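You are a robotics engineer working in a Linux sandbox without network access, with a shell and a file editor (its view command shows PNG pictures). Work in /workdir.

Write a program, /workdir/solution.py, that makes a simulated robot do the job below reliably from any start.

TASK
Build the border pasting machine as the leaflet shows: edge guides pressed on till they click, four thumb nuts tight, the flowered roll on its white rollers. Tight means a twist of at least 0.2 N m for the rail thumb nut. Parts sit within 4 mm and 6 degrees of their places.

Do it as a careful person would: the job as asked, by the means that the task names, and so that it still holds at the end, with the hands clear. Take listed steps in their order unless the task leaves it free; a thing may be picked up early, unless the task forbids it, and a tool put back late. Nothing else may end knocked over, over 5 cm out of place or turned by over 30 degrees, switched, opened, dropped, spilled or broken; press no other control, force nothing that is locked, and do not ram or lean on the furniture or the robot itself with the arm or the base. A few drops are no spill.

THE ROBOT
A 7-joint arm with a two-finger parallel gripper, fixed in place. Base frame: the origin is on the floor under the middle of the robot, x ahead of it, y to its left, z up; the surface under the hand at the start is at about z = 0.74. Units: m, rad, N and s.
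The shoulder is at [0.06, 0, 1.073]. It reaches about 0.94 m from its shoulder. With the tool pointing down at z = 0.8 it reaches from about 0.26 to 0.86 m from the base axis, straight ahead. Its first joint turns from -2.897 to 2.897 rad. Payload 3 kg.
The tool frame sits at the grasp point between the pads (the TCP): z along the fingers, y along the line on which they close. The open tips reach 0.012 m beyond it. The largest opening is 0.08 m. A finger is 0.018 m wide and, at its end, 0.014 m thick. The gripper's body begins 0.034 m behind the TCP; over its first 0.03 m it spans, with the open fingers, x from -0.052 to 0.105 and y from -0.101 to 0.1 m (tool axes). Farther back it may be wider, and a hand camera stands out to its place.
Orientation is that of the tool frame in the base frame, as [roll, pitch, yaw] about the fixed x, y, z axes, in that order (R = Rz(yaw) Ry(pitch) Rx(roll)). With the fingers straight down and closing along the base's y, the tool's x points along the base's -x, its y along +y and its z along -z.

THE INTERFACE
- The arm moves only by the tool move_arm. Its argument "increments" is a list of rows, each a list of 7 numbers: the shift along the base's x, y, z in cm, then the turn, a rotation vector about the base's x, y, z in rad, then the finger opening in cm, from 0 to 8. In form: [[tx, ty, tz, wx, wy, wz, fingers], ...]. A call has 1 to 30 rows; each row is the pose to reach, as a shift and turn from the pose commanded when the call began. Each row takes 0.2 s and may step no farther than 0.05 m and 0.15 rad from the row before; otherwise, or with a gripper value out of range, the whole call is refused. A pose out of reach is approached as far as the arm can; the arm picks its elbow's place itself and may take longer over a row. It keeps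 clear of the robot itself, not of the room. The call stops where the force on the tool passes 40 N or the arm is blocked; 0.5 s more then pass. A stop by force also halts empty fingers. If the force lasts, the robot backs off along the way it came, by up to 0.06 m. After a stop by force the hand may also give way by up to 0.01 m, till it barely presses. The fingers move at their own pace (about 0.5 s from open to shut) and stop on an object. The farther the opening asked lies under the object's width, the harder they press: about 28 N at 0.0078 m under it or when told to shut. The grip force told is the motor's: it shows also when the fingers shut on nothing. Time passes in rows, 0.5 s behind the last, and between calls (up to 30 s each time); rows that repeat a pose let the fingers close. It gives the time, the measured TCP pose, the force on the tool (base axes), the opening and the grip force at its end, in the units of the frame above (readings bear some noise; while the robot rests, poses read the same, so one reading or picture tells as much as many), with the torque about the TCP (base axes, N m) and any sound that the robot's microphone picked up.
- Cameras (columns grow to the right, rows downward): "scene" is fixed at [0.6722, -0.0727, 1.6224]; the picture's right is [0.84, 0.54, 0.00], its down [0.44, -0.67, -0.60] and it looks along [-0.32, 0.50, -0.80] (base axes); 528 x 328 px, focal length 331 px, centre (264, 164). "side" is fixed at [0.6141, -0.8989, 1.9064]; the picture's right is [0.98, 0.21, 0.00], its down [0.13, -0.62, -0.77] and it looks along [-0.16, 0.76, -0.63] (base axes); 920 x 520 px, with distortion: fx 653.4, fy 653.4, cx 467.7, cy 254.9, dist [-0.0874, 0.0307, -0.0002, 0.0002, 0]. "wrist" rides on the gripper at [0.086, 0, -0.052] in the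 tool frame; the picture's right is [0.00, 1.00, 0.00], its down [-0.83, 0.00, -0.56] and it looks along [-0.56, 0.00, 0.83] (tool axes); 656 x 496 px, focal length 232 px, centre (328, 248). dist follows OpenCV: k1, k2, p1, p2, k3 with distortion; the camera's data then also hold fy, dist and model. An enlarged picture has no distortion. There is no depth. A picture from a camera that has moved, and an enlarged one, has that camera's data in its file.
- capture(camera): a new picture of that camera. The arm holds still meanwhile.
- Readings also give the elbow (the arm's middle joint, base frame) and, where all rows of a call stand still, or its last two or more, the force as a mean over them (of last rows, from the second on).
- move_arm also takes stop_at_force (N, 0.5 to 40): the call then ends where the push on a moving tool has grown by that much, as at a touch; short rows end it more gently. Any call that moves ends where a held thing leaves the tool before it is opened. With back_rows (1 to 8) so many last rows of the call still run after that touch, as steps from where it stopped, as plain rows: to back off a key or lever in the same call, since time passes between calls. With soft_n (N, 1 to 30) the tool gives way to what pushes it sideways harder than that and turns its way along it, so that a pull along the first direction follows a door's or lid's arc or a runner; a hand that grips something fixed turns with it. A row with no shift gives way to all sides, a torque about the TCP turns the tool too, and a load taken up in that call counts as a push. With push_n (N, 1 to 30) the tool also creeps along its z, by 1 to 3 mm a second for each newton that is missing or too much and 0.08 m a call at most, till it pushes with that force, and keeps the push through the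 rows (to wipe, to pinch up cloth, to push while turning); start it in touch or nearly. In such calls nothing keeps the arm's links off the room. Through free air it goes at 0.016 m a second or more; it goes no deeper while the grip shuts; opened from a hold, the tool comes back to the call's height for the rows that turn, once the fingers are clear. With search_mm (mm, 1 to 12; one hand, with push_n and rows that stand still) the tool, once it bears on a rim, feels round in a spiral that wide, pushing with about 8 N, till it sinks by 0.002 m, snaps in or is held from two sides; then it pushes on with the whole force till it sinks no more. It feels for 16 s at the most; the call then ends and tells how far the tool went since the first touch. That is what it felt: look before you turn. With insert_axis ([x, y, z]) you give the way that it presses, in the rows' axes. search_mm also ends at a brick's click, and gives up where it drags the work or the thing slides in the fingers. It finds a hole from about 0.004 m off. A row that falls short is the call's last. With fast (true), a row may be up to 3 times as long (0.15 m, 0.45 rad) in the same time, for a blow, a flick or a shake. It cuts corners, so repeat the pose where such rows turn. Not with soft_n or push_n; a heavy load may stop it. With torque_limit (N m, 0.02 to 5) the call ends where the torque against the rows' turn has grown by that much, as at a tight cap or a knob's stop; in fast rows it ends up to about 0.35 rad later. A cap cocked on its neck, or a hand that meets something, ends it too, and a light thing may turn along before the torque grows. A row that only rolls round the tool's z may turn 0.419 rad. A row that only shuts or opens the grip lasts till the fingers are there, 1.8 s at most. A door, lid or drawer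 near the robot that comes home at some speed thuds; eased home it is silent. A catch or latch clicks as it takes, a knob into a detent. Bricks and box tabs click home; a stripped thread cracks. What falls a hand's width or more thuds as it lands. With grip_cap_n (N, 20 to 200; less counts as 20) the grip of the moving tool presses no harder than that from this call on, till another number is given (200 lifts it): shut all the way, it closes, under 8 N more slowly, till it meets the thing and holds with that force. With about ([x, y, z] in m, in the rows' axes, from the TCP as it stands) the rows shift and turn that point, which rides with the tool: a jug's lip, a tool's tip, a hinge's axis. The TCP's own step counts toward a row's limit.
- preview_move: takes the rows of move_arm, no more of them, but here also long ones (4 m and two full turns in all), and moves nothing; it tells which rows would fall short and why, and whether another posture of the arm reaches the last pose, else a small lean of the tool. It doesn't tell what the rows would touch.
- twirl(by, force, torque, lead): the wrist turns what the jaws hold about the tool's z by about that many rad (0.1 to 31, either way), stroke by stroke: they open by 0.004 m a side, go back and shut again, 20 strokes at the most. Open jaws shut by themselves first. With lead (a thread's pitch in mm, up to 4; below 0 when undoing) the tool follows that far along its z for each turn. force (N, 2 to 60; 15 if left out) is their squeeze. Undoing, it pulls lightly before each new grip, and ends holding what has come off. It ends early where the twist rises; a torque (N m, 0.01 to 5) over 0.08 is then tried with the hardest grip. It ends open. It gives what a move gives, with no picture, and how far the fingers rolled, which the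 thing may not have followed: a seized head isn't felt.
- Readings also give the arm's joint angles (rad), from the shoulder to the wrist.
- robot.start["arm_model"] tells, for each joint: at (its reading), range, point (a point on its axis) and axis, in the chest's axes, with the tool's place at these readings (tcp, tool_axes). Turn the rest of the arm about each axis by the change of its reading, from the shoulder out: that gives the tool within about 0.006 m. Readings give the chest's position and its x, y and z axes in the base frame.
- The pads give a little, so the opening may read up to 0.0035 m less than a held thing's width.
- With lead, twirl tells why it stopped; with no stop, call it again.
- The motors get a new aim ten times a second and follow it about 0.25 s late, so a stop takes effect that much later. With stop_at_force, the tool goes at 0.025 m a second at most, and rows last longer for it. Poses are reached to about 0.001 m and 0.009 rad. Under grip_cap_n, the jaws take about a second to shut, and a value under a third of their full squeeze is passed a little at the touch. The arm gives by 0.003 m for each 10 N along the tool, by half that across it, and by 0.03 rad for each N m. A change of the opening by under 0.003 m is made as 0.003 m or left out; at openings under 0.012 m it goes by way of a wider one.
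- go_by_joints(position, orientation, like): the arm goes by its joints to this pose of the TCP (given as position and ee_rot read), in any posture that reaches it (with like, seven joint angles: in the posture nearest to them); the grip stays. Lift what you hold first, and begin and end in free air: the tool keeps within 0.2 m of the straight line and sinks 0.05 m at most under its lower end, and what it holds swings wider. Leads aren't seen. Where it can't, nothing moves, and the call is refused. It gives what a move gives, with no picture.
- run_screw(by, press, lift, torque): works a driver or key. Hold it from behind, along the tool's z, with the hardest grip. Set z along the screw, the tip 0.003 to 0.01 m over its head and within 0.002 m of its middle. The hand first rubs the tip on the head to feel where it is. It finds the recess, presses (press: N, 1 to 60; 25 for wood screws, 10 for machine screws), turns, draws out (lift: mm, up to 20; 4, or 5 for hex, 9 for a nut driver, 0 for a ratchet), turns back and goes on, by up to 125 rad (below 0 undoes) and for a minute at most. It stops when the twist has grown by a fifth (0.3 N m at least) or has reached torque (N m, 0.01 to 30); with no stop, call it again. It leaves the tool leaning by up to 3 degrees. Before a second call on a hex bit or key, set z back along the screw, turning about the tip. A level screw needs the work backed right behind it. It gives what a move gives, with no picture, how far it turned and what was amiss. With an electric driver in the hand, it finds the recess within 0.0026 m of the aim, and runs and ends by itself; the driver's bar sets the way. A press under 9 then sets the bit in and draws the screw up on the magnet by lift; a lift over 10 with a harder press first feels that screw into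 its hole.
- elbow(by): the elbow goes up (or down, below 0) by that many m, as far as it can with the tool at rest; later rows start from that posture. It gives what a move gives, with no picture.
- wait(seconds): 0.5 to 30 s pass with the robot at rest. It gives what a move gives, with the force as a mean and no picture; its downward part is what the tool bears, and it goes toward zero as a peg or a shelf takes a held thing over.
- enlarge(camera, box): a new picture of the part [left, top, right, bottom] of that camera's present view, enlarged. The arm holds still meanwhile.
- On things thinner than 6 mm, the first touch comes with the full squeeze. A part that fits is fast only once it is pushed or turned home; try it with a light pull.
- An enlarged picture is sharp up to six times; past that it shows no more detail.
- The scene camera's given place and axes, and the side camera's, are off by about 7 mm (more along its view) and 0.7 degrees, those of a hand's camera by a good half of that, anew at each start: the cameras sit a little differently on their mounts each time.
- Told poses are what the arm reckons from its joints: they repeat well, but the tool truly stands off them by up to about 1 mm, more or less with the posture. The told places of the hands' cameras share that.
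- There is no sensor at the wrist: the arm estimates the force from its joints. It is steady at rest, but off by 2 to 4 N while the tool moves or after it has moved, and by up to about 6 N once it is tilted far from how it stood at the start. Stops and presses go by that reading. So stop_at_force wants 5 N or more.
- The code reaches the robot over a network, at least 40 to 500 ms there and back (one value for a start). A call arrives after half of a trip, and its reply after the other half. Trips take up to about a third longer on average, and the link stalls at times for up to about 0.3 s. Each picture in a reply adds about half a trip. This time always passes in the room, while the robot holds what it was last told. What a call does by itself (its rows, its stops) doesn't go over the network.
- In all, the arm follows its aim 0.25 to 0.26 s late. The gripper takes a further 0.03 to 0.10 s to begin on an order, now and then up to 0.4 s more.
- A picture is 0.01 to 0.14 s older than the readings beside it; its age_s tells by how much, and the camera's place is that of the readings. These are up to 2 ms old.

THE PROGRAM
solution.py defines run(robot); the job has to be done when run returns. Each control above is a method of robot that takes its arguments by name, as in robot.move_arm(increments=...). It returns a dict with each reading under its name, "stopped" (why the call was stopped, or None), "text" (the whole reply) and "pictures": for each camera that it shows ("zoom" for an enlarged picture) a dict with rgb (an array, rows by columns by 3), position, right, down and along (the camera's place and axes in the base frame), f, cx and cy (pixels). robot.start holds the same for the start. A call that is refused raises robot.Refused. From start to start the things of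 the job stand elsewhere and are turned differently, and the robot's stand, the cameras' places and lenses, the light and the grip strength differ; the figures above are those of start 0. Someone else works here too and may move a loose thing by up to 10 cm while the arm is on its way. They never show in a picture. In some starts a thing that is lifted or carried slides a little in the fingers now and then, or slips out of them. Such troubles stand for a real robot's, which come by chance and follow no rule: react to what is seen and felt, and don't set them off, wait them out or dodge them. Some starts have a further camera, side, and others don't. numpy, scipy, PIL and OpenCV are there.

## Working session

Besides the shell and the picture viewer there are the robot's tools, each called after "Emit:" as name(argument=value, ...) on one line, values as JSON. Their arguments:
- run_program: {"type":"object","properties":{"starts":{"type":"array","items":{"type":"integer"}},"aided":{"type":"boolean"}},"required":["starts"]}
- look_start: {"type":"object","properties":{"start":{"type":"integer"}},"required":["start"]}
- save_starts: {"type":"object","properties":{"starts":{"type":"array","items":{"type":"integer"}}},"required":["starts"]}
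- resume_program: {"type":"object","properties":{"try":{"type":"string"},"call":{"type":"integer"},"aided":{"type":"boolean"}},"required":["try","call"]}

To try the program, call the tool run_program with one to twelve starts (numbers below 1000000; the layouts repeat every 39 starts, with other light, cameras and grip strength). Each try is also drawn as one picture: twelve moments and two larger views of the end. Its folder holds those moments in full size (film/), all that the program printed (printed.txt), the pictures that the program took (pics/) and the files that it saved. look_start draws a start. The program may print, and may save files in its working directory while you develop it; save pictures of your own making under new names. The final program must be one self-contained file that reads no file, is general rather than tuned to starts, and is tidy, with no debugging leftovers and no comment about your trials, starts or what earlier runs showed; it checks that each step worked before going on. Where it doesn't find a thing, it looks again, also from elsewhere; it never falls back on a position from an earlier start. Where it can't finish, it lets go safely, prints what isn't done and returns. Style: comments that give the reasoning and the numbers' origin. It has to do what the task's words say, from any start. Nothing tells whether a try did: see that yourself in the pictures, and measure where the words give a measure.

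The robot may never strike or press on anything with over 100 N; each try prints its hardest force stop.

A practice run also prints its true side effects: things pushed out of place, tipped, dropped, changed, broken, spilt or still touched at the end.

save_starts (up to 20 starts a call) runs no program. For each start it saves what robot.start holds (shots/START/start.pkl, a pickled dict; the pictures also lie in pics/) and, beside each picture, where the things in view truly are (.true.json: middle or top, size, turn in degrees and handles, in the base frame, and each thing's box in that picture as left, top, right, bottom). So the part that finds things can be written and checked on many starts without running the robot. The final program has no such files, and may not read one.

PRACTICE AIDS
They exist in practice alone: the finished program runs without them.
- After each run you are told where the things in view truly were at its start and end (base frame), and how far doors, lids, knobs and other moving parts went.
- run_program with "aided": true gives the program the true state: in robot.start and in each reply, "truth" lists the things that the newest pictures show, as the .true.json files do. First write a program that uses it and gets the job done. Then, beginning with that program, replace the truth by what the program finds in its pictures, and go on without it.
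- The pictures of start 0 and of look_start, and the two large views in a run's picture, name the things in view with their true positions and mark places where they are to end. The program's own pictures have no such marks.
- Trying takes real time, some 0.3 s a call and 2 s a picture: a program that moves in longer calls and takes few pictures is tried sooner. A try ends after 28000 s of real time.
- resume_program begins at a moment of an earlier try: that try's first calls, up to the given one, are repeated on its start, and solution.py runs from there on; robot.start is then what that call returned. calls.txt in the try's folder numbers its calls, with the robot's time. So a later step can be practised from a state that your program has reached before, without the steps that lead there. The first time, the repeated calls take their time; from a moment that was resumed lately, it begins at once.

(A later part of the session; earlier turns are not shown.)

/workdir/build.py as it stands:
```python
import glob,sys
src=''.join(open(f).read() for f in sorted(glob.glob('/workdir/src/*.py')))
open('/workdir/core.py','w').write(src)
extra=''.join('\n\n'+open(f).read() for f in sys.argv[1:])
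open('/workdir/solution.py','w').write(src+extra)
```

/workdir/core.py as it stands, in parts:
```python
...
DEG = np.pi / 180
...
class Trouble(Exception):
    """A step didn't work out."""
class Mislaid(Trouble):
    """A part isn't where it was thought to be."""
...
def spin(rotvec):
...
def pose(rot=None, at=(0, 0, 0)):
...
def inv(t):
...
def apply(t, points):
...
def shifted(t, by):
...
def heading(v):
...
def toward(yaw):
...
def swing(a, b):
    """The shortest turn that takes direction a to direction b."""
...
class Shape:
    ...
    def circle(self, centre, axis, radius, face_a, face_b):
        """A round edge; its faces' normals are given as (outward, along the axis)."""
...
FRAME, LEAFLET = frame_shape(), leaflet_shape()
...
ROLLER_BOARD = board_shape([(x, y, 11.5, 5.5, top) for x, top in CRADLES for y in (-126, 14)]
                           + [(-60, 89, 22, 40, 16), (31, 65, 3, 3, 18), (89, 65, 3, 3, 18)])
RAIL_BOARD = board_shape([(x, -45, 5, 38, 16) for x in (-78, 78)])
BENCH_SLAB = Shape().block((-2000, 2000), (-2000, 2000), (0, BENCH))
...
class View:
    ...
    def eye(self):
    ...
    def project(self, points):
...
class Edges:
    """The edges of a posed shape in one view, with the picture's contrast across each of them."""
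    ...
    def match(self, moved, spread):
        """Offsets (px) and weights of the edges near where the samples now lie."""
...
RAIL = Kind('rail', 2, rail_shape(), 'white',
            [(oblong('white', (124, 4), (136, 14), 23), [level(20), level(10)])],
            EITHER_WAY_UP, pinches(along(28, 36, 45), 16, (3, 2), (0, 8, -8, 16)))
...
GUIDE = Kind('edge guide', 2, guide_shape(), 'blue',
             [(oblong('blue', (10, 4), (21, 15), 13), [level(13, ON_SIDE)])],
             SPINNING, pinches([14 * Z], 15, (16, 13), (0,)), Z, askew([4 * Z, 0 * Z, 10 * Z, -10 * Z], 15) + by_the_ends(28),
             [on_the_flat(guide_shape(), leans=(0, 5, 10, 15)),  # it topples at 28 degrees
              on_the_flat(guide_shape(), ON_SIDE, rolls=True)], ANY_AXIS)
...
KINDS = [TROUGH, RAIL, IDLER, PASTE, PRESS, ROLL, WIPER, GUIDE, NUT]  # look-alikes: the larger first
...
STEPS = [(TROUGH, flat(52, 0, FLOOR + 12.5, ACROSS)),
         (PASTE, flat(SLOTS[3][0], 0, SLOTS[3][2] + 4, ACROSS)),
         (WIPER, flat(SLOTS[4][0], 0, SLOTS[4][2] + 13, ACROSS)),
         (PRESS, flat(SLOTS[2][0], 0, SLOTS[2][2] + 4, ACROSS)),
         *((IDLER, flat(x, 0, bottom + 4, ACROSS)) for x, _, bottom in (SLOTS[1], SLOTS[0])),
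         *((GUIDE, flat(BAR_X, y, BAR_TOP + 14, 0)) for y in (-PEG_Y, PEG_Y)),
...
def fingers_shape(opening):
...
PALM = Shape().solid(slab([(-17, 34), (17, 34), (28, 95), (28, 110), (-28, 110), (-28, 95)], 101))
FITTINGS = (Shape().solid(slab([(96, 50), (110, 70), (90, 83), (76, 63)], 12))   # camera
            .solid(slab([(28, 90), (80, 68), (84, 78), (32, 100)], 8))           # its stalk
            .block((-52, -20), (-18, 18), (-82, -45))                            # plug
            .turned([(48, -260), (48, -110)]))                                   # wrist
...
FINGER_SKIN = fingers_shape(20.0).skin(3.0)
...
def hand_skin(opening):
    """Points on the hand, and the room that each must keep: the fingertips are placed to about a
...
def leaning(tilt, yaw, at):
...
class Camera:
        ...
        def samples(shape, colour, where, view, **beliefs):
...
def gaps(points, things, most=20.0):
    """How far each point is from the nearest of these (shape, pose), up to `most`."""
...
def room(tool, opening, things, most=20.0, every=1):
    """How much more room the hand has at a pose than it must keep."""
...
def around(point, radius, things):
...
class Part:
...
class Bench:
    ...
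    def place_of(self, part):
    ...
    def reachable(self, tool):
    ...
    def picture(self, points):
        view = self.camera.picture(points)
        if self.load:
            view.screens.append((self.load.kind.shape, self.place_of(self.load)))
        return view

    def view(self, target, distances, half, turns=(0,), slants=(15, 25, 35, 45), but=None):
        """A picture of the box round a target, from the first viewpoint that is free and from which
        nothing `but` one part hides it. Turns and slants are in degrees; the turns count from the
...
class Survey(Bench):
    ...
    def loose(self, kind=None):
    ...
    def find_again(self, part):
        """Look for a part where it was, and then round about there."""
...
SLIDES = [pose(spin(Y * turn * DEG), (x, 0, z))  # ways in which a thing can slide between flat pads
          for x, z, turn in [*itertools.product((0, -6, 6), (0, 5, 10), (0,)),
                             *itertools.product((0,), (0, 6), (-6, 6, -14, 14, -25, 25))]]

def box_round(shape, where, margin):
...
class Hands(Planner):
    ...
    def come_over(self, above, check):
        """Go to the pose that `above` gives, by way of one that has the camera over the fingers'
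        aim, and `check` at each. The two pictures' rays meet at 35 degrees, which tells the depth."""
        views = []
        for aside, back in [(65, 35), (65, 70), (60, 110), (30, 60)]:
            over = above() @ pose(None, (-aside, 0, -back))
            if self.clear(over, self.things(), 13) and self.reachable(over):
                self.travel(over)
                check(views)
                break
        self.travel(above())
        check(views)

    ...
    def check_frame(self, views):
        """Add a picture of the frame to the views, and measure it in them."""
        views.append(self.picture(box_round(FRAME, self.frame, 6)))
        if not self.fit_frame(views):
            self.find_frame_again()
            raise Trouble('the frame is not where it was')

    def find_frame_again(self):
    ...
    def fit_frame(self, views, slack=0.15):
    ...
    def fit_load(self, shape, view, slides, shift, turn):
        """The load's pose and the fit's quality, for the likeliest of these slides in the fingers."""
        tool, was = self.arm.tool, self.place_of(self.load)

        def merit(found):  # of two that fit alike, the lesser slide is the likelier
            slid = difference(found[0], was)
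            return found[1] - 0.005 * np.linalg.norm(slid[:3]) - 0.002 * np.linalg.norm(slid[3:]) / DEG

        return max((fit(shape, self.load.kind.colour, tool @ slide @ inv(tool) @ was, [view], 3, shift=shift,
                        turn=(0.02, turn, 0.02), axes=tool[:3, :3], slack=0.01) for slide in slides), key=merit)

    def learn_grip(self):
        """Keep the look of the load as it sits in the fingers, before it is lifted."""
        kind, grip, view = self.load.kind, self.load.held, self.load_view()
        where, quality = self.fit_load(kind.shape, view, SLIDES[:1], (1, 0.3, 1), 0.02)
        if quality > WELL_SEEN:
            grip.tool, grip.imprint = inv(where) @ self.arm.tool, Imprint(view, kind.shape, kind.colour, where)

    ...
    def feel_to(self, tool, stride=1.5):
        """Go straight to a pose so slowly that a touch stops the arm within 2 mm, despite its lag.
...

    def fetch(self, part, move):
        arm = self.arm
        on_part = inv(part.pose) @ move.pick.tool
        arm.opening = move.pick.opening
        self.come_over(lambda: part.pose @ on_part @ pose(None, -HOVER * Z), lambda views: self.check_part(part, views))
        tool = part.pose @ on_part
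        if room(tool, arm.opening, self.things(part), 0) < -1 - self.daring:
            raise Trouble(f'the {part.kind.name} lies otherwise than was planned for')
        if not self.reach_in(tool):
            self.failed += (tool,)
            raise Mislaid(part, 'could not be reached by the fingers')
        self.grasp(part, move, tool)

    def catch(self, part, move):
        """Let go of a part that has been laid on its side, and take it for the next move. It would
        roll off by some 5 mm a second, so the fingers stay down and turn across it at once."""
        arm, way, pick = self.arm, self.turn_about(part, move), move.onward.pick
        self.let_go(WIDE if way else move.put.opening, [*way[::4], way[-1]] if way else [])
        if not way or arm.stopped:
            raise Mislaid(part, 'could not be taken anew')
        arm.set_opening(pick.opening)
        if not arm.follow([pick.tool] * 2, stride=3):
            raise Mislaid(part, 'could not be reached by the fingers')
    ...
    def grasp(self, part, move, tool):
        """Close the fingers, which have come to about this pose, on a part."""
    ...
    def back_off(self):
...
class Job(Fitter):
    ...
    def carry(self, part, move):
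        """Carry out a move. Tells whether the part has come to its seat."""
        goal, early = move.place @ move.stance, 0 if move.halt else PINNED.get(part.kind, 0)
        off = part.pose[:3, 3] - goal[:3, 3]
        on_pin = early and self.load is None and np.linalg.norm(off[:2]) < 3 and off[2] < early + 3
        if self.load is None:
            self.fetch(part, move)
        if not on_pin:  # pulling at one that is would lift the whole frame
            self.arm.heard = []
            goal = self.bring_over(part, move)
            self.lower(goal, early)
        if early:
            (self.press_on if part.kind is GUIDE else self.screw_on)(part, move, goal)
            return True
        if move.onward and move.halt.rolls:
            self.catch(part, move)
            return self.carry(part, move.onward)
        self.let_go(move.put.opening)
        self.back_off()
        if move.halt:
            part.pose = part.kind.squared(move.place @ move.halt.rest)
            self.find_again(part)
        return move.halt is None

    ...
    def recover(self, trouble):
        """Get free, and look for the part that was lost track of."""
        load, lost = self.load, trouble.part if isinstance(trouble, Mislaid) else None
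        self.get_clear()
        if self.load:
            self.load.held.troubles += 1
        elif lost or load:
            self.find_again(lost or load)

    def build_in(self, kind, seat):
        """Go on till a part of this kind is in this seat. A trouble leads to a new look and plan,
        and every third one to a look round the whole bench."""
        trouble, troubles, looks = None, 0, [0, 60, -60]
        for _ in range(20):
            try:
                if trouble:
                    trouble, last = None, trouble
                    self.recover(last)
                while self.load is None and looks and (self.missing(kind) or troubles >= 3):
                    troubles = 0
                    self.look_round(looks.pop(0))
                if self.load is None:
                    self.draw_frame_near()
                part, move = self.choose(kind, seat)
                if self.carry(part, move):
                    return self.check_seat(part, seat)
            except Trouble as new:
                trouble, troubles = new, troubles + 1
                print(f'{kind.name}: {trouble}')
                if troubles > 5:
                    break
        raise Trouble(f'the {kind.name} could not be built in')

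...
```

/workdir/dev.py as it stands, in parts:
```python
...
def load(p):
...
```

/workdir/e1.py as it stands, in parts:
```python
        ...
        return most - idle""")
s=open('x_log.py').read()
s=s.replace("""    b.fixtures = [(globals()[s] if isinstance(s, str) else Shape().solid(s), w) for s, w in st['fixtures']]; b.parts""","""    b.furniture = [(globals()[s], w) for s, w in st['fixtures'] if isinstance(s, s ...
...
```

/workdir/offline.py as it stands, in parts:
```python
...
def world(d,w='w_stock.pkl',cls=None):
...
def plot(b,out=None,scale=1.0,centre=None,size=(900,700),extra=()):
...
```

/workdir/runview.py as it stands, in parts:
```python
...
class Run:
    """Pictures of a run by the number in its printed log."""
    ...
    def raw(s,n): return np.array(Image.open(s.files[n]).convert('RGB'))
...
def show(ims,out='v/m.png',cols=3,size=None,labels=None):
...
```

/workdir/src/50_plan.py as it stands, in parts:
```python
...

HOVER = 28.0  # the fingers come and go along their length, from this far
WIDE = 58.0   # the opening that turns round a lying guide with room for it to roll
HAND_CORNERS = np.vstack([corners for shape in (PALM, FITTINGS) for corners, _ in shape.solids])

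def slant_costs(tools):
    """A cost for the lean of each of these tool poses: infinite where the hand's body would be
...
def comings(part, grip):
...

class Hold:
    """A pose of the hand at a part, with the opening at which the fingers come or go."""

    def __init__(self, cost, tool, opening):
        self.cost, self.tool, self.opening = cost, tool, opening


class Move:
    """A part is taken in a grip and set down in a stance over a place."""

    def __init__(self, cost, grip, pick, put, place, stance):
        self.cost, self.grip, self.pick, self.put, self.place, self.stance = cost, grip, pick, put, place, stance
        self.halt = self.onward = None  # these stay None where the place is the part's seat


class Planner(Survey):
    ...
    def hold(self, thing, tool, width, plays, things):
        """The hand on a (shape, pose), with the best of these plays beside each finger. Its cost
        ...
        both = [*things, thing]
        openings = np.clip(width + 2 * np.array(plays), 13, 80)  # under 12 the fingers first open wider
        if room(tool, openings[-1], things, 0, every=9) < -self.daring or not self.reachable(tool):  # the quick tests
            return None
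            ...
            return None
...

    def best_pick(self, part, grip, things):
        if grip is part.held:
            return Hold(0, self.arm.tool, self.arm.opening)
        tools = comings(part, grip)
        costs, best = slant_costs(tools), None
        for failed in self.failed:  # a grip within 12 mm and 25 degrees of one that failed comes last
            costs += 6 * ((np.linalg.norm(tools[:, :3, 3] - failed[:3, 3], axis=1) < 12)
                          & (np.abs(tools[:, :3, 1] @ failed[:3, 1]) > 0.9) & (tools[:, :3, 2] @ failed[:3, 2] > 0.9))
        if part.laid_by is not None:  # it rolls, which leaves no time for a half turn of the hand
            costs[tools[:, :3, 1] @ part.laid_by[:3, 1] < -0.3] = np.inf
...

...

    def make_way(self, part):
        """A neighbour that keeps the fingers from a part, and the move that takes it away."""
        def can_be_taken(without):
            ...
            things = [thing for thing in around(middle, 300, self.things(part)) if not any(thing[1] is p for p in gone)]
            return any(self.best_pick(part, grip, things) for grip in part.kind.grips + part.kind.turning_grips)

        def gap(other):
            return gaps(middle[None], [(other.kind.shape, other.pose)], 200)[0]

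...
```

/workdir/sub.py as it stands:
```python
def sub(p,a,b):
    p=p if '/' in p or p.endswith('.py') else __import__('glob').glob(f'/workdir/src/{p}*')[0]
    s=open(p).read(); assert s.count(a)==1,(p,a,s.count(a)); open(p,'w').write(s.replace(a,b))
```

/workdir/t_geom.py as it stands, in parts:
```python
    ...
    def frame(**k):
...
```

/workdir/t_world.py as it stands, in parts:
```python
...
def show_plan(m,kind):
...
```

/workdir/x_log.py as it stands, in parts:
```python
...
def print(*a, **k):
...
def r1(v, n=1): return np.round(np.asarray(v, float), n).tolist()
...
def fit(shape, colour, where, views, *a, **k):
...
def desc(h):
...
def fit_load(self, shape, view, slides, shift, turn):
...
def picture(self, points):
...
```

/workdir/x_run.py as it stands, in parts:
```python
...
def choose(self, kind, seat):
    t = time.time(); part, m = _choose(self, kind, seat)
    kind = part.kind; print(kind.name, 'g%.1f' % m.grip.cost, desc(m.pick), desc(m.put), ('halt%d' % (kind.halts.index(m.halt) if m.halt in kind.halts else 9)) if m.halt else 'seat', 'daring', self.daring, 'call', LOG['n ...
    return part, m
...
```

View /workdir/v/m.png

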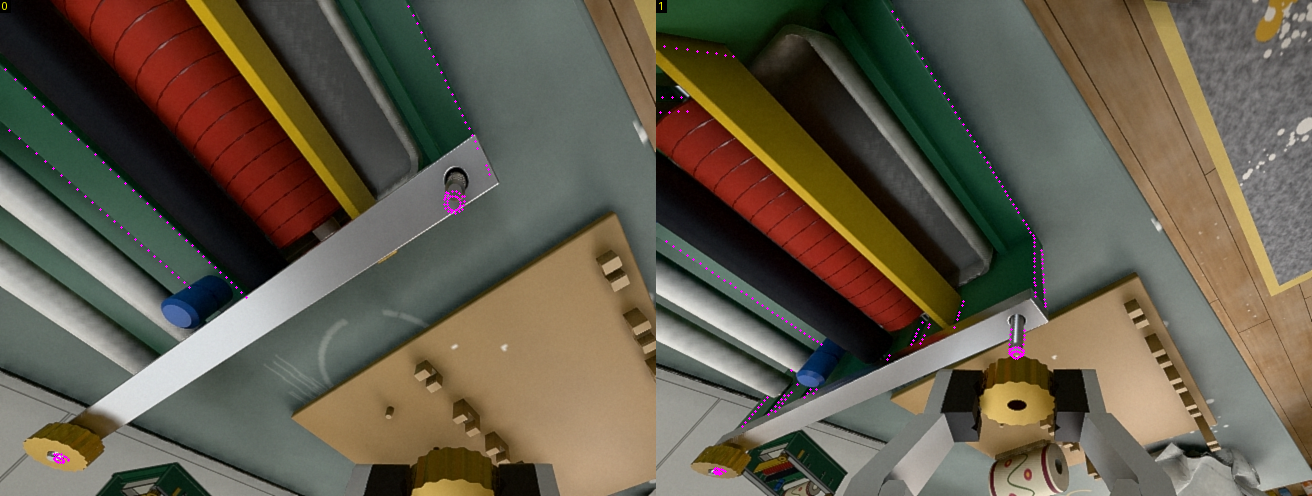

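```bash
cd /workdir && cat > t_52.py <<'EOF'
from offline import *
d='028_start52'
R=Run(d); b=world(d,'w_12.pkl',Job)
others=[(p.kind.shape,b.place_of(p)) for p in b.parts if p.seat is not None]
ims=[]
for n in (773,776):
    v=R(n); e=Edges(v,FRAME,'green',b.frame,3.0,others); P=e.samples[0]
    m=(P[:,0]>110)&(P[:,1]<-60)&(P[:,2]>76); o,w,wd=e.match(np.zeros(e.count),1.5)
    print(n,e.count,m.sum(),r1(P[m][:,2],0),r1(w[m],2),r1(o[m]/e.scale[m]))
    c=v.project(apply(b.frame,(116,-70,90))).astype(int); im=cv2.resize(R.raw(n)[c[1]-40:c[1]+40,c[0]-40:c[0]+40],None,fx=6,fy=6,interpolation=cv2.INTER_CUBIC)
    for p in e.pixels: cv2.circle(im,tuple(((p-c+40)*6).astype(int).tolist()),2,(255,0,255),-1)
    ims.append(im)
show(ims,cols=2)
EOF
python t_52.py
```

```text
773 143 36 [98.0, 98.0, 98.0, 98.0, 98.0, 98.0, 98.0, 98.0, 98.0, 98.0, 98.0, 98.0, 98.0, 98.0, 98.0, 98.0, 99.0, 99.0, 99.0, 99.0, 99.0, 99.0, 99.0, 99.0, 99.0, 99.0, 99.0, 99.0, 99.0, 99.0, 99.0, 99.0, 85.0, 94.0, 88.0, 96.0] [0.22, 0.66, 0.9, 0.95, 0.96, 0.95, 0.89, 0.92, 0.87, 0.92, 0.83, 0.93, 0.96, 0.95, 0.53, 0.28, 0.63, 0.84, 0.97, 0.99, 0.99, 0.99, 0.97, 0.88, 0.81, 0.86, 0.92, 0.93, 0.95, 0.94, 0.81, 0.73, 0.67, 0.81, 0.85, 0.77] [-1.7, 1.3, 0.8, -0.2, -0.4, -0.2, -0.5, -1.3, 0.0, -0.9, 2.5, -1.8, -0.2, 1.1, -1.6, -1.9, 0.9, -2.0, -1.6, -0.6, -0.4, -0.6, -0.3, -1.4, -1.0, 1.5, 1.3, 1.3, -1.2, 0.2, 0.8, 0.9, -0.1, 1.0, 0.7, -1.4]
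776 214 37 [98.0, 98.0, 98.0, 98.0, 98.0, 98.0, 98.0, 98.0, 98.0, 98.0, 98.0, 99.0, 99.0, 99.0, 99.0, 99.0, 99.0, 99.0, 99.0, 99.0, 99.0, 99.0, 99.0, 99.0, 99.0, 99.0, 99.0, 85.0, 88.0, 91.0, 94.0, 96.0, 85.0, 88.0, 91.0, 94.0, 96.0] [0.93, 0.57, 0.77, 0.91, 0.98, 0.98, 0.98, 0.99, 0.98, 0.93, 0.72, 0.98, 0.96, 0.97, 0.97, 0.97, 0.99, 0.98, 0.95, 0.97, 0.98, 0.98, 0.98, 0.97, 0.94, 0.94, 0.96, 0.96, 0.93, 0.93, 0.94, 0.8, 0.95, 0.96, 0.95, 0.89, 0.91] [0.3, -1.8, 1.6, 0.3, -0.1, -0.3, -0.4, -0.3, 0.0, 0.6, -1.3, 0.5, -0.5, -0.4, -0.3, -0.2, 0.1, 0.4, 0.9, 2.3, 2.2, 2.2, 2.2, -1.8, -1.4, 1.7, 1.2, -0.3, -0.3, -0.3, -0.4, -1.5, -1.4, -1.5, -1.5, 0.2, -0.8]
```

```bash
cd /workdir && cp -r src src_bak7 && cat > e2.py <<'EOF'
from sub import sub
sub('50',"""HAND_CORNERS = ""","""NARROW = 13.0  # on their way to an opening under 12 the fingers first open wider
SHOVE = 60.0   # how far a part is pushed to get it out of a corner: the hand's half thickness twice over
HAND_CORNERS = """)
sub('50',"HOVER = 28.0  # the","HOVER = 28.0   # the")
sub('50',"WIDE = 58.0   # the","WIDE = 58.0    # the")
sub('50',"np.clip(width + 2 * np.array(plays), 13, 80)  # under 12 the fingers first open wider","np.clip(width + 2 * np.array(plays), NARROW, 80)")
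sub('50',"""class Hold:
""",'''def pushers(skin, way):
    """Poses of the tool, the steepest first, that have the fingertips 4 behind these points of a part."""
    fingers, across = hand_skin(NARROW)[0][:len(FINGER_SKIN)], np.cross(Z, way)
    bottom, top = skin[:, 2].min(), skin[:, 2].max()
    tilts = [0 * Z] + [lean * DEG * spin(Z * side * DEG) @ way for lean in (15, 30, 45) for side in range(0, 360, 45)]
    for tilt, turn, share, aside in itertools.product(tilts, range(0, 360, 90), (0.25, 0.6), (0, 5, -5)):
        tool = leaning(tilt, heading(way) + turn * DEG, 0 * Z)
        points = apply(tool, fingers)
        up = bottom + share * (top - bottom) - points[:, 2].min()
        tips = points[points[:, 2] + up < top]
        yield shifted(tool, up * Z + way * ((skin @ way).min() - (tips @ way).max() - 4)
                      + across * ((skin @ across).mean() - (tips @ across).mean() + aside))


class Hold:
''')
sub('50','''    """A part is taken in a grip and set down in a stance over a place."""''','''    """A part is taken in a grip and set down in a stance over a place; with no grip, it is pushed there."""''')
sub('50',"""    def best_pick(self, part, grip, things):
        if grip is part.held:
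            return Hold(0, self.arm.tool, self.arm.opening)
        tools = comings(part, grip)
        costs, best = slant_costs(tools), None
        for failed in self.failed:  # a grip within 12 mm and 25 degrees of one that failed comes last
            costs += 6 * ((np.linalg.norm(tools[:, :3, 3] - failed[:3, 3], axis=1) < 12)
                          & (np.abs(tools[:, :3, 1] @ failed[:3, 1]) > 0.9) & (tools[:, :3, 2] @ failed[:3, 2] > 0.9))
""","""    def failures(self, tools):
        \"\"\"How often the fingers have failed within 12 mm and 25 degrees of each of these poses.\"\"\"
        return sum((np.linalg.norm(tools[..., :3, 3] - failed[:3, 3], axis=-1) < 12)
                   & (np.abs(tools[..., :3, 1] @ failed[:3, 1]) > 0.9) & (tools[..., :3, 2] @ failed[:3, 2] > 0.9)
                   for failed in self.failed)

    def best_pick(self, part, grip, things):
        if grip is part.held:
            return Hold(0, self.arm.tool, self.arm.opening)
        tools = comings(part, grip)
        costs, best = slant_costs(tools) + 6 * self.failures(tools), None
""")
sub('50',"""    def make_way(self, part):
""","""    def takeable(self, part, things):
        return any(self.best_pick(part, grip, things) for grip in part.kind.grips + part.kind.turning_grips)

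    def make_way(self, part):
""")
sub('50',"""            return any(self.best_pick(part, grip, things) for grip in part.kind.grips + part.kind.turning_grips)

        def gap""","""            return self.takeable(part, things)

        def gap""")
s=open('src/50_plan.py').read()
s+='''
    def plan_shove(self, part):
        """A push with the fingertips that brings a part out of a corner to where it can be taken."""
        kind, (area, half) = part.kind, self.top
        skin, things, moves = apply(part.pose, kind.skin), around(part.pose[:3, 3], 350, self.things(part)), []
        for way in (toward(heading(self.frame[:3, 0]) + yaw * DEG) for yaw in range(0, 360, 15)):
            slides = np.outer(np.linspace(0, SHOVE, 5), way)
            end = shifted(part.pose, slides[-1])
            if (np.any(np.abs(apply(inv(area), end[:3, 3])[:2]) > half - 60)
                    or any(gaps(skin + slide + 2 * Z, things).min() < -1.5 for slide in slides[1:])):
                continue
            rolling = 0 if kind.axis is None else 1 - abs(part.pose[:3, :3] @ kind.axis @ way)
            for tool in itertools.filterfalse(self.failures, pushers(skin, way)):
                holds = (self.hold((kind.shape, shifted(part.pose, slide)), shifted(tool, slide), 0, (0,), things)
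                         for slide in slides)
                holds = list(itertools.takewhile(bool, holds))
                if len(holds) == len(slides):
                    moves.append(Move(slant_costs(tool) + holds[0].cost + 4 * rolling, None,
                                      holds[0], holds[-1], end, np.eye(4)))
                    break
        for move in sorted(moves, key=lambda move: move.cost):
            if self.takeable(Part(kind, move.place), things):
                return part, move
        return None
'''
open('src/50_plan.py','w').write(s)
sub('60',"""    def fetch(self, part, move):
        arm = self.arm
        on_part = inv(part.pose) @ move.pick.tool
        arm.opening = move.pick.opening
""","""    def reach_for(self, part, hold):
        \"\"\"Bring the fingers to a loose part as it now lies. Gives the pose that they aimed at.\"\"\"
        arm, on_part = self.arm, inv(part.pose) @ hold.tool
        arm.opening = hold.opening
""")
sub('60',"""            raise Mislaid(part, 'could not be reached by the fingers')
        self.grasp(part, move, tool)
""","""            raise Mislaid(part, 'could not be reached by the fingers')
        return tool

    def shove(self, part, move):
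        \"\"\"Push a part along, slowly enough for it not to roll away, and see where it has got to.\"\"\"
        tool = self.reach_for(part, move.pick)
        self.failed += (tool,)  # should the part stay, another push is tried
        self.feel_to(shifted(tool, (move.put.tool - move.pick.tool)[:3, 3]), 2)
        part.pose = shifted(part.pose, (self.arm.tool - tool)[:3, 3] * (1, 1, 0))
        self.back_off()
        self.find_again(part)
""")
sub('70',"""            self.fetch(part, move)
""","""            self.grasp(part, move, self.reach_for(part, move.pick))
""")
sub('70',"""        if self.load:
            return self.load, self.aside()
        raise Trouble(f'no {kind.name} was""","""        if self.load:
            return self.load, self.aside()
        for self.daring in (0.0, 0.8):
            for plan in filter(None, map(self.plan_shove, parts)):
                return plan
        raise Trouble(f'no {kind.name} was""")
sub('70',"""                if self.carry(part, move):
""","""                if move.grip is None:
                    self.shove(part, move)
                elif self.carry(part, move):
""")
# frame: not from one picture
sub('60',"for aside, back in [(65, 35), (65, 70), (60, 110), (30, 60)]:","for aside, back in [(65, 35), (65, 70), (60, 110), (30, 60), (0, 40)]:")
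sub('60',"""        views.append(self.picture(box_round(FRAME, self.frame, 6)))
        if not self.fit_frame(views):
            self.find_frame_again()
            raise Trouble('the frame is not where it was')
""","""        was = self.frame
        views.append(self.picture(box_round(FRAME, was, 6)))
        if not self.fit_frame(views):
            self.find_frame_again()
            raise Trouble('the frame is not where it was')
        if len(views) == 1:
            self.frame = was
""")
# lengthwise errors, spin of round loads
sub('60',"""          for x, z, turn in [*itertools.product((0, -6, 6), (0, 5, 10), (0,)),
                             *itertools.product((0,), (0, 6), (-6, 6, -14, 14, -25, 25))]]""","""          for z, x, turn in [*itertools.product((0, 5, 10), (0, -6, 6), (0,)),
                             *itertools.product((0, 6), (0,), (-6, 6, -14, 14, -25, 25))]]""")
sub('60',"""        where, quality = self.fit_load(kind.shape, view, SLIDES[:1], (1, 0.3, 1), 0.02)""","""        slides = SLIDES[:3 if kind is RAIL else 1]  # only its holes tell where along it the fingers are
        where, quality = self.fit_load(kind.shape, view, slides, (1, 0.3, 1), 0.02)""")
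sub('60',"""        tool, was = self.arm.tool, self.place_of(self.load)
""","""        kind, tool, was = self.load.kind, self.arm.tool, self.place_of(self.load)
""")
sub('60',"""        return max((fit(shape, self.load.kind.colour, tool @ slide @ inv(tool) @ was, [view], 3, shift=shift,
                        turn=(0.02, turn, 0.02), axes=tool[:3, :3], slack=0.01) for slide in slides), key=merit)
""","""        where, quality = max((fit(shape, kind.colour, tool @ slide @ inv(tool) @ was, [view], 3, shift=shift,
                                  turn=(0.02, turn, 0.02), axes=tool[:3, :3], slack=0.01) for slide in slides), key=merit)
        if kind.axis is not None:  # a spin about its own axis can't be seen and doesn't matter
            where = pose(swing(was[:3, :3] @ kind.axis, where[:3, :3] @ kind.axis) @ was[:3, :3], where[:3, 3])
        return where, quality
""")
sub('70',"""            self.load.held.troubles += 1
        elif""","""            self.load.held.troubles += 1
            self.load.held.imprint = None  # it may have been taken at a wrong pose
        elif""")
s=open('x_log.py').read()
s=s.replace("'g%.1f' % m.grip.cost,","'g%.1f' % m.grip.cost if m.grip else 'shove: ' + str(r1((m.put.tool - m.pick.tool)[:2, 3], 0)),")
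open('x_log.py','w').write(s)
EOF
python e2.py && python build.py x_log.py x_run.py && cat > t_64.py <<'EOF'
from t_why import *
d='028_start64'
b=world(d,'w_7.pkl',Job)
t=time.time(); p,m=b.choose(GUIDE,STEPS[7][1]); print(b.daring,m.cost,desc(m.pick),r1(inv(b.frame)@m.pick.tool,2),r1(inv(b.frame)@m.place)[0:2],time.time()-t)
tool=m.pick.tool
show([plot(b,scale=2.0,centre=p.pose[:3,3],extra=[(fingers_shape(13),tool),(PALM,tool),(FITTINGS,tool),(GUIDE.shape,m.place)])],cols=1)
p.pose=m.place; print(show_plan(b.choose(GUIDE,STEPS[7][1])[1],GUIDE),b.daring)
EOF
timeout 500 python t_64.py
```

```text
Traceback (most recent call last):
  File "/workdir/t_64.py", line 4, in <module>
    t=time.time(); p,m=b.choose(GUIDE,STEPS[7][1]); print(b.daring,m.cost,desc(m.pick),r1(inv(b.frame)@m.pick.tool,2),r1(inv(b.frame)@m.place)[0:2],time.time()-t)
                       ~~~~~~~~^^^^^^^^^^^^^^^^^^^
  File "/workdir/core.py", line 2123, in choose
    raise Trouble(f'no {kind.name} was found that the fingers can get at')
core.Trouble: no edge guide was found that the fingers can get at
```

```bash
cd /workdir && cat > t_64b.py <<'EOF'
from t_why import *
d='028_start64'
b=world(d,'w_7.pkl',Job); part=b.loose(GUIDE)[0]; kind=GUIDE
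names={id(k.shape):k.name for k in KINDS}; names.update({id(LEAFLET):'leaflet',id(FRAME):'frame',id(BENCH_SLAB):'bench',id(ROLLER_BOARD):'rboard',id(RAIL_BOARD):'lboard'})
skin, things = apply(part.pose, kind.skin), around(part.pose[:3, 3], 350, b.things(part)); area,half=b.top
for yaw in range(0,360,15):
    way=toward(heading(b.frame[:3,0])+yaw*DEG); slides = np.outer(np.linspace(0, SHOVE, 5), way)
    g=[round(float(gaps(skin + s + 2 * Z, things).min()),1) for s in slides]
    edge=(half-np.abs(apply(inv(area), part.pose[:3,3]+slides[-1])[:2])).min()
    if min(g[1:])<-1.5: continue
    best=[]
    for tool in pushers(skin,way):
        rs={names.get(id(s),'cloth'):room(tool,13,[(s,w)],5) for s,w in things+[(kind.shape,part.pose)]}
        k=min(rs,key=rs.get); best.append((round(float(rs[k]),1),k,round(float(slant_costs(tool)),1),bool(b.reachable(tool))))
    print(yaw,g,round(edge),sorted(best)[::-1][:3])
EOF
timeout 500 python t_64b.py
```

```text
90 [0.3, 0.3, 0.3, 0.3, 0.3] 164 [(3.7, 'frame', 3.0, False), (3.5, 'edge guide', 3.0, True), (3.2, 'frame', 1.5, False)]
105 [0.3, 2.6, 2.6, 2.6, 2.6] 161 [(1.6, 'frame', 3.0, False), (1.5, 'frame', 3.0, False), (1.3, 'frame', 3.0, False)]
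120 [0.3, 2.6, 2.6, 2.6, -0.8] 154 [(-2.1, 'frame', 3.0, False), (-2.2, 'frame', 3.0, True), (-2.6, 'frame', 3.0, False)]
225 [0.3, 2.6, 2.6, 2.6, 0.1] 60 [(0.1, 'frame', 3.0, True), (0.0, 'frame', 1.5, True), (-1.3, 'frame', 3.0, True)]
240 [0.3, 2.6, 2.6, 2.6, 2.6] 51 [(0.3, 'frame', 3.0, True), (-1.3, 'frame', 3.0, True), (-1.4, 'frame', 3.0, True)]
255 [0.3, 2.6, 2.6, 2.6, 2.6] 45 [(2.7, 'edge guide', 3.0, True), (2.3, 'frame', 3.0, True), (0.2, 'rboard', 3.0, True)]
270 [0.3, 0.3, 0.3, 2.6, 2.6] 44 [(4.0, 'edge guide', 3.0, True), (3.3, 'edge guide', 3.0, False), (3.2, 'edge guide', 3.0, False)]
```

```bash
cd /workdir && cat > e3.py <<'EOF'
from sub import sub
sub('50',"SHOVE = 60.0   # how far a part is pushed to get it out of a corner: the hand's half thickness twice over\n","")
sub('50',"""        for way in (toward(heading(self.frame[:3, 0]) + yaw * DEG) for yaw in range(0, 360, 15)):
            slides = np.outer(np.linspace(0, SHOVE, 5), way)
            end = shifted(part.pose, slides[-1])
            if (np.any(np.abs(apply(inv(area), end[:3, 3])[:2]) > half - 60)
""","""        for yaw, length in itertools.product(range(0, 360, 15), (45, 70)):  # the hand needs some 40 beside a wall
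            way = toward(heading(self.frame[:3, 0]) + yaw * DEG)
            slides = np.outer(np.linspace(0, length, 5), way)
            end = shifted(part.pose, slides[-1])
            if (np.any(np.abs(apply(inv(area), end[:3, 3])[:2]) > half - 50)
""")
sub('50',"holds[0].cost + 4 * rolling, None,","holds[0].cost + 4 * rolling - length / 50, None,")
EOF
python e3.py && python build.py x_log.py x_run.py && timeout 550 python t_64.py
```

```text
0.0 1.1934463006470106 [0.5 x0 y15 o13] [[0.97, 0.0, 0.26, -145.5], [0.0, -1.0, -0.0, -19.55], [0.26, 0.0, -0.97, 18.34], [0.0, 0.0, 0.0, 1.0]] [[-0.0, 1.0, -0.3, -139.1], [0.0, -0.3, -1.0, -105.0]] 15.940529346466064
 g2.0w15 [2.5 x-10 y0 o20]->[0.0 x0 y0 o23]h1 g3.4w15 [4.6 x0 y30 o27]->[0.1 x0 y-45 o23]h0 0.0
```

Emit:
run_program(starts=[103,75,63,71,77,57])

```text
start 103: the program crashed; ended at 735 s after 410 calls; force stops 0; side effects: none; picture: runs/029_start103/film.png
truly, at the start (base frame, m): pasting machine frame middle [0.483, 0.362, 0.789], turned -43.0 degrees; ribbed paste roller middle [0.172, 0.627, 0.776], turned -52.0 degrees; press roller middle [0.208, 0.582, 0.764], turned -52.0 degrees; idler roller middle [0.238, 0.544, 0.762], turned -52.0 degrees; idler roller middle [0.266, 0.508, 0.762], turned -52.0 degrees; wiper bar middle [0.427, 0.562, 0.761], turned 150.0 degrees; flowered border roll middle [0.309, 0.687, 0.773], turned -52.0 degrees; paste trough middle [0.814, 0.189, 0.76], turned 55.0 degrees; keeper rail middle [0.661, 0.123, 0.76], turned -43.0 degrees; keeper rail middle [0.69, 0.155, 0.76], turned -43.0 degrees; edge guide middle [0.341, 0.413, 0.747], turned 122.0 degrees; edge guide middle [0.418, 0.675, 0.748], turned 60.0 degrees; rail thumb nut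 middle [0.675, 0.35, 0.753], turned 49.0 degrees; rail thumb nut middle [0.717, 0.267, 0.755], turned 57.0 degrees; rail thumb nut middle [0.567, 0.094, 0.749], turned -169.0 degrees; rail thumb nut middle [0.682, 0.212, 0.755], turned -123.0 degrees
truly, at the end (base frame, m): pasting machine frame middle [0.483, 0.362, 0.789], turned -43.0 degrees; ribbed paste roller middle [0.52, 0.328, 0.783], turned -43.0 degrees; press roller middle [0.5, 0.346, 0.803], turned -43.0 degrees; idler roller middle [0.419, 0.423, 0.79], turned -43.0 degrees; idler roller middle [0.45, 0.394, 0.79], turned -43.0 degrees; wiper bar middle [0.539, 0.31, 0.798], turned 137.0 degrees; flowered border roll middle [0.309, 0.687, 0.773], turned -52.0 degrees; paste trough middle [0.522, 0.328, 0.763], turned 137.0 degrees; keeper rail middle [0.661, 0.123, 0.76], turned -43.0 degrees; keeper rail middle [0.69, 0.155, 0.76], turned -43.0 degrees; edge guide middle [0.341, 0.413, 0.747], turned 122.0 degrees; edge guide middle [0.435, 0.334, 0.802], turned 86.0 degrees; rail thumb nut middle [0.675, 0.35, 0.753], turned 49.0 degrees; rail thumb nut middle [0.717, 0.267, 0.755], turned 57.0 degrees; rail thumb nut middle [0.567, 0.094, 0.749], turned -169.0 degrees; rail thumb nut middle [0.682, 0.212, 0.755], turned -123.0 degrees
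Traceback (most recent call last):
  File "solution.py", line 2365, in run
    _run(spy); print('calls', LOG['n'], 'real %.0f s' % (time.time() - t))
    ~~~~^^^^^
  File "solution.py", line 2240, in run
    job.build_in(*todo[0])
    ~~~~~~~~~~~~^^^^^^^^^^
  File "solution.py", line 2349, in build_in
    _build_in(self, kind, seat)
    ~~~~~~~~~^^^^^^^^^^^^^^^^^^
  File "solution.py", line 2206, in build_in
    part, move = self.choose(kind, seat)
                 ~~~~~~~~~~~^^^^^^^^^^^^
  File "solution.py", line 2341, in choose
    kind = part.kind; print(kind.name, 'g%.1f' % m.grip.cost, desc(m.pick), desc(m.put), ('halt%d' % (kind.halts.index(m.halt) if m.halt in kind.halts else 9)) if m.halt else 'seat', 'daring', self.daring, 'call', LOG['n'], '%.0fs' % (time.time() - t), 'at', r1(part.pose[:3, 3], 0))
                                                 ^^^^^^^^^^^
AttributeError: 'NoneType' object has no attribute 'cost'

start 75: the program crashed; ended at 787 s after 425 calls; force stops 0; side effects: none; picture: runs/029_start75/film.png
truly, at the start (base frame, m): pasting machine frame middle [0.265, 0.377, 0.789], turned 134.0 degrees; ribbed paste roller middle [0.001, 0.667, 0.776], turned -47.0 degrees; press roller middle [0.041, 0.625, 0.764], turned -47.0 degrees; idler roller middle [0.074, 0.59, 0.762], turned -47.0 degrees; idler roller middle [0.105, 0.557, 0.762], turned -47.0 degrees; wiper bar middle [0.138, 0.522, 0.764], turned -47.0 degrees; flowered border roll middle [0.133, 0.739, 0.773], turned -47.0 degrees; paste trough middle [0.591, 0.281, 0.76], turned -140.0 degrees; keeper rail middle [0.467, 0.166, 0.76], turned -50.0 degrees; keeper rail middle [0.5, 0.193, 0.76], turned -50.0 degrees; edge guide middle [0.154,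 0.49, 0.752], turned -19.0 degrees; edge guide middle [0.087, 0.785, 0.755], turned 133.0 degrees; rail thumb nut middle [0.337, 0.194, 0.751], turned -155.0 degrees; rail thumb nut middle [0.621, 0.152, 0.755], turned -173.0 degrees; rail thumb nut middle [0.464, 0.306, 0.755], turned -134.0 degrees; rail thumb nut middle [0.446, 0.088, 0.755], turned 88.0 degrees
truly, at the end (base frame, m): pasting machine frame middle [0.265, 0.377, 0.789], turned 134.0 degrees; ribbed paste roller middle [0.23, 0.413, 0.783], turned 134.0 degrees; press roller middle [0.249, 0.394, 0.803], turned 134.0 degrees; idler roller middle [0.326, 0.315, 0.79], turned 134.0 degrees; idler roller middle [0.297, 0.344, 0.79], turned -46.0 degrees; wiper bar middle [0.212, 0.431, 0.798], turned -46.0 degrees; flowered border roll middle [0.133, 0.739, 0.773], turned -47.0 degrees; paste trough middle [0.228, 0.414, 0.763], turned -45.0 degrees; keeper rail middle [0.467, 0.166, 0.76], turned -50.0 degrees; keeper rail middle [0.5, 0.193, 0.76], turned -50.0 degrees; edge guide middle [0.154, 0.49, 0.752], turned -19.0 degrees; edge guide middle [0.314, 0.402, 0.802], turned -46.0 degrees; rail thumb nut middle [0.337, 0.194, 0.751], turned -155.0 degrees; rail thumb nut middle [0.621, 0.152, 0.755], turned -173.0 degrees; rail thumb nut middle [0.464, 0.306, 0.755], turned -134.0 degrees; rail thumb nut middle [0.446, 0.088, 0.755], turned 88.0 degrees
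Traceback (most recent call last):
  File "solution.py", line 2365, in run
    _run(spy); print('calls', LOG['n'], 'real %.0f s' % (time.time() - t))
    ~~~~^^^^^
  File "solution.py", line 2240, in run
    job.build_in(*todo[0])
    ~~~~~~~~~~~~^^^^^^^^^^
  File "solution.py", line 2349, in build_in
    _build_in(self, kind, seat)
    ~~~~~~~~~^^^^^^^^^^^^^^^^^^
  File "solution.py", line 2206, in build_in
    part, move = self.choose(kind, seat)
                 ~~~~~~~~~~~^^^^^^^^^^^^
  File "solution.py", line 2341, in choose
    kind = part.kind; print(kind.name, 'g%.1f' % m.grip.cost, desc(m.pick), desc(m.put), ('halt%d' % (kind.halts.index(m.halt) if m.halt in kind.halts else 9)) if m.halt else 'seat', 'daring', self.daring, 'call', LOG['n'], '%.0fs' % (time.time() - t), 'at', r1(part.pose[:3, 3], 0))
                                                 ^^^^^^^^^^^
AttributeError: 'NoneType' object has no attribute 'cost'

start 63: the program ran to its end; ended at 2082 s after 883 calls; force stops 0; side effects: none; picture: runs/029_start63/film.png
truly, at the start (base frame, m): pasting machine frame middle [0.281, 0.503, 0.789], turned -134.0 degrees; ribbed paste roller middle [-0.043, 0.695, 0.776], turned -51.0 degrees; press roller middle [-0.006, 0.65, 0.764], turned -51.0 degrees; idler roller middle [0.024, 0.613, 0.762], turned -51.0 degrees; idler roller middle [0.053, 0.577, 0.762], turned -51.0 degrees; wiper bar middle [0.222, 0.609, 0.753], turned -51.0 degrees; flowered border roll middle [0.093, 0.757, 0.773], turned -51.0 degrees; paste trough middle [0.548, 0.338, 0.76], turned -45.0 degrees; keeper rail middle [0.464, 0.225, 0.76], turned -45.0 degrees; keeper rail middle [0.494, 0.256, 0.76], turned -45.0 degrees; edge guide middle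 [0.05, 0.484, 0.755], turned -164.0 degrees; edge guide middle [0.034, 0.779, 0.755], turned 18.0 degrees; rail thumb nut middle [0.617, 0.271, 0.755], turned -60.0 degrees; rail thumb nut middle [0.288, 0.226, 0.747], turned 60.0 degrees; rail thumb nut middle [0.461, 0.377, 0.755], turned -103.0 degrees; rail thumb nut middle [0.471, 0.171, 0.755], turned -42.0 degrees
truly, at the end (base frame, m): pasting machine frame middle [0.281, 0.502, 0.789], turned -134.0 degrees; ribbed paste roller middle [0.246, 0.466, 0.783], turned -134.0 degrees; press roller middle [0.265, 0.485, 0.803], turned -134.0 degrees; idler roller middle [0.312, 0.536, 0.79], turned -134.0 degrees; idler roller middle [0.342, 0.566, 0.79], turned -134.0 degrees; wiper bar middle [0.228, 0.448, 0.798], turned 46.0 degrees; flowered border roll middle [0.326, 0.551, 0.815], turned -134.0 degrees; paste trough middle [0.245, 0.465, 0.763], turned 46.0 degrees; keeper rail middle [0.332, 0.454, 0.819], turned 46.0 degrees; keeper rail middle [0.231, 0.551, 0.819], turned -134.0 degrees; edge guide middle [0.253, 0.55, 0.802], turned 119.0 degrees; edge guide middle [0.33, 0.477, 0.802], turned 115.0 degrees; rail thumb nut middle [0.31, 0.634, 0.83], turned -78.0 degrees; rail thumb nut middle [0.251, 0.37, 0.83], turned 62.0 degrees; rail thumb nut middle [0.411, 0.538, 0.83], turned -160.0 degrees; rail thumb nut middle [0.15, 0.467, 0.83], turned 20.0 degrees
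The machine is built.
calls 883 real 2842 s

start 71: the program ran to its end; ended at 466 s after 174 calls; force stops 0; side effects: none; picture: runs/029_start71/film.png
truly, at the start (base frame, m): pasting machine frame middle [0.406, 0.466, 0.789], turned -130.0 degrees; ribbed paste roller middle [0.093, 0.678, 0.776], turned -45.0 degrees; press roller middle [0.134, 0.637, 0.764], turned -45.0 degrees; idler roller middle [0.168, 0.603, 0.762], turned -45.0 degrees; idler roller middle [0.201, 0.571, 0.762], turned -45.0 degrees; wiper bar middle [0.334, 0.63, 0.762], turned 131.0 degrees; flowered border roll middle [0.222, 0.754, 0.773], turned -45.0 degrees; paste trough middle [0.724, 0.348, 0.76], turned -54.0 degrees; keeper rail middle [0.575, 0.202, 0.76], turned -46.0 degrees; keeper rail middle [0.606, 0.232, 0.76], turned -46.0 degrees; edge guide middle [0.315, 0.744, 0.752], turned 70.0 degrees; edge guide middle [0.372, 0.739, 0.748], turned -139.0 degrees; rail thumb nut middle [0.477, 0.233, 0.755], turned -46.0 degrees; rail thumb nut middle [0.435, 0.258, 0.751], turned -95.0 degrees; rail thumb nut middle [0.623, 0.075, 0.755], turned -61.0 degrees; rail thumb nut middle [0.513, 0.186, 0.755], turned -118.0 degrees
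truly, at the end (base frame, m): pasting machine frame middle [0.406, 0.466, 0.789], turned -130.0 degrees; ribbed paste roller middle [0.093, 0.678, 0.776], turned -45.0 degrees; press roller middle [0.134, 0.637, 0.764], turned -45.0 degrees; idler roller middle [0.168, 0.603, 0.762], turned -45.0 degrees; idler roller middle [0.201, 0.571, 0.762], turned -45.0 degrees; wiper bar middle [0.334, 0.63, 0.762], turned 131.0 degrees; flowered border roll middle [0.222, 0.754, 0.773], turned -45.0 degrees; paste trough middle [0.374, 0.426, 0.763], turned 50.0 degrees; keeper rail middle [0.575, 0.202, 0.76], turned -46.0 degrees; keeper rail middle [0.606, 0.232, 0.76], turned -46.0 degrees; edge guide middle [0.315, 0.744, 0.752], turned 70.0 degrees; edge guide middle [0.372, 0.739, 0.748], turned -139.0 degrees; rail thumb nut middle [0.477, 0.233, 0.755], turned -46.0 degrees; rail thumb nut middle [0.435, 0.258, 0.751], turned -95.0 degrees; rail thumb nut middle [0.623, 0.075, 0.755], turned -61.0 degrees; rail thumb nut middle [0.513, 0.186, 0.755], turned -118.0 degrees
Stopped: the trough could not be built in. Not built in: trough, paste roller, wiper, press roller, white roller, white roller, edge guide, edge guide, rail, rail, thumb nut, thumb nut, thumb nut, thu
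calls 174 real 562 s

start 77: the program crashed; ended at 888 s after 462 calls; force stops 0; side effects: none; picture: runs/029_start77/film.png
truly, at the start (base frame, m): pasting machine frame middle [0.433, 0.546, 0.789], turned 22.0 degrees; ribbed paste roller middle [0.102, 0.757, 0.776], turned -45.0 degrees; press roller middle [0.143, 0.716, 0.764], turned -45.0 degrees; idler roller middle [0.177, 0.682, 0.762], turned -45.0 degrees; idler roller middle [0.209, 0.649, 0.762], turned -45.0 degrees; wiper bar middle [0.243, 0.615, 0.764], turned -45.0 degrees; flowered border roll middle [0.231, 0.832, 0.773], turned -45.0 degrees; paste trough middle [0.684, 0.401, 0.76], turned -44.0 degrees; keeper rail middle [0.602, 0.287, 0.76], turned -44.0 degrees; keeper rail middle [0.632, 0.318, 0.76], turned -44.0 degrees; edge guide middle [0.338, 0.816, 0.747], turned 12.0 degrees; edge guide middle [0.363, 0.81, 0.747], turned 122.0 degrees; rail thumb nut middle [0.47, 0.326, 0.755], turned 132.0 degrees; rail thumb nut middle [0.63, 0.496, 0.755], turned 46.0 degrees; rail thumb nut middle [0.596, 0.43, 0.755], turned 65.0 degrees; rail thumb nut middle [0.738, 0.288, 0.755], turned 174.0 degrees
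truly, at the end (base frame, m): pasting machine frame middle [0.424, 0.531, 0.789], turned 22.0 degrees; ribbed paste roller middle [0.47, 0.55, 0.783], turned 22.0 degrees; press roller middle [0.445, 0.54, 0.803], turned 22.0 degrees; idler roller middle [0.342, 0.499, 0.79], turned 22.0 degrees; idler roller middle [0.381, 0.515, 0.79], turned 22.0 degrees; wiper bar middle [0.494, 0.56, 0.798], turned 22.0 degrees; flowered border roll middle [0.215, 0.638, 0.773], turned 30.0 degrees; paste trough middle [0.471, 0.552, 0.763], turned 22.0 degrees; keeper rail middle [0.602, 0.287, 0.76], turned -44.0 degrees; keeper rail middle [0.632, 0.318, 0.76], turned -44.0 degrees; edge guide middle [0.338, 0.817, 0.748], turned 11.0 degrees; edge guide middle [0.429, 0.476, 0.802], turned 111.0 degrees; rail thumb nut middle [0.47, 0.326, 0.755], turned 132.0 degrees; rail thumb nut middle [0.63, 0.496, 0.755], turned 46.0 degrees; rail thumb nut middle [0.596, 0.43, 0.755], turned 65.0 degrees; rail thumb nut middle [0.738, 0.288, 0.755], turned 174.0 degrees
Traceback (most recent call last):
  File "solution.py", line 2365, in run
    _run(spy); print('calls', LOG['n'], 'real %.0f s' % (time.time() - t))
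    ~~~~^^^^^
  File "solution.py", line 2240, in run
    job.build_in(*todo[0])
    ~~~~~~~~~~~~^^^^^^^^^^
  File "solution.py", line 2349, in build_in
    _build_in(self, kind, seat)
    ~~~~~~~~~^^^^^^^^^^^^^^^^^^
  File "solution.py", line 2206, in build_in
    part, move = self.choose(kind, seat)
                 ~~~~~~~~~~~^^^^^^^^^^^^
  File "solution.py", line 2341, in choose
    kind = part.kind; print(kind.name, 'g%.1f' % m.grip.cost, desc(m.pick), desc(m.put), ('halt%d' % (kind.halts.index(m.halt) if m.halt in kind.halts else 9)) if m.halt else 'seat', 'daring', self.daring, 'call', LOG['n'], '%.0fs' % (time.time() - t), 'at', r1(part.pose[:3, 3], 0))
                                                 ^^^^^^^^^^^
AttributeError: 'NoneType' object has no attribute 'cost'

start 57: the program ran to its end; ended at 2032 s after 882 calls; force stops 0; side effects: none; picture: runs/029_start57/film.png
truly, at the start (base frame, m): pasting machine frame middle [0.411, 0.53, 0.789], turned -48.0 degrees; ribbed paste roller middle [0.103, 0.762, 0.776], turned -44.0 degrees; press roller middle [0.144, 0.721, 0.764], turned -44.0 degrees; idler roller middle [0.179, 0.688, 0.762], turned -44.0 degrees; idler roller middle [0.212, 0.656, 0.762], turned -44.0 degrees; wiper bar middle [0.247, 0.623, 0.764], turned -44.0 degrees; flowered border roll middle [0.231, 0.84, 0.773], turned -44.0 degrees; paste trough middle [0.634, 0.455, 0.76], turned 143.0 degrees; keeper rail middle [0.574, 0.27, 0.76], turned -45.0 degrees; keeper rail middle [0.605, 0.301, 0.76], turned -45.0 degrees; edge guide middle [0.021, 0.699, 0.747], turned -43.0 degrees; edge guide middle [0.359, 0.771, 0.755], turned -62.0 degrees; rail thumb nut middle [0.421, 0.307, 0.749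], turned 44.0 degrees; rail thumb nut middle [0.528, 0.244, 0.755], turned -48.0 degrees; rail thumb nut middle [0.751, 0.345, 0.755], turned 139.0 degrees; rail thumb nut middle [0.578, 0.14, 0.747], turned -53.0 degrees
truly, at the end (base frame, m): pasting machine frame middle [0.41, 0.53, 0.789], turned -48.0 degrees; ribbed paste roller middle [0.444, 0.492, 0.783], turned -49.0 degrees; press roller middle [0.426, 0.513, 0.803], turned -48.0 degrees; idler roller middle [0.38, 0.564, 0.79], turned -49.0 degrees; idler roller middle [0.352, 0.596, 0.79], turned -48.0 degrees; wiper bar middle [0.461, 0.473, 0.798], turned 132.0 degrees; flowered border roll middle [0.366, 0.58, 0.815], turned 132.0 degrees; paste trough middle [0.445, 0.492, 0.763], turned 131.0 degrees; keeper rail middle [0.463, 0.577, 0.819], turned -49.0 degrees; keeper rail middle [0.358, 0.483, 0.819], turned -48.0 degrees; edge guide middle [0.44, 0.577, 0.802], turned -78.0 degrees; edge guide middle [0.36, 0.507, 0.802], turned -51.0 degrees; rail thumb nut middle [0.54, 0.489, 0.83], turned 107.0 degrees; rail thumb nut middle [0.386, 0.663, 0.83], turned -22.0 degrees; rail thumb nut middle [0.281, 0.57, 0.83], turned 169.0 degrees; rail thumb nut middle [0.435, 0.396, 0.83], turned 17.0 degrees
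The machine is built.
calls 882 real 2819 s
```

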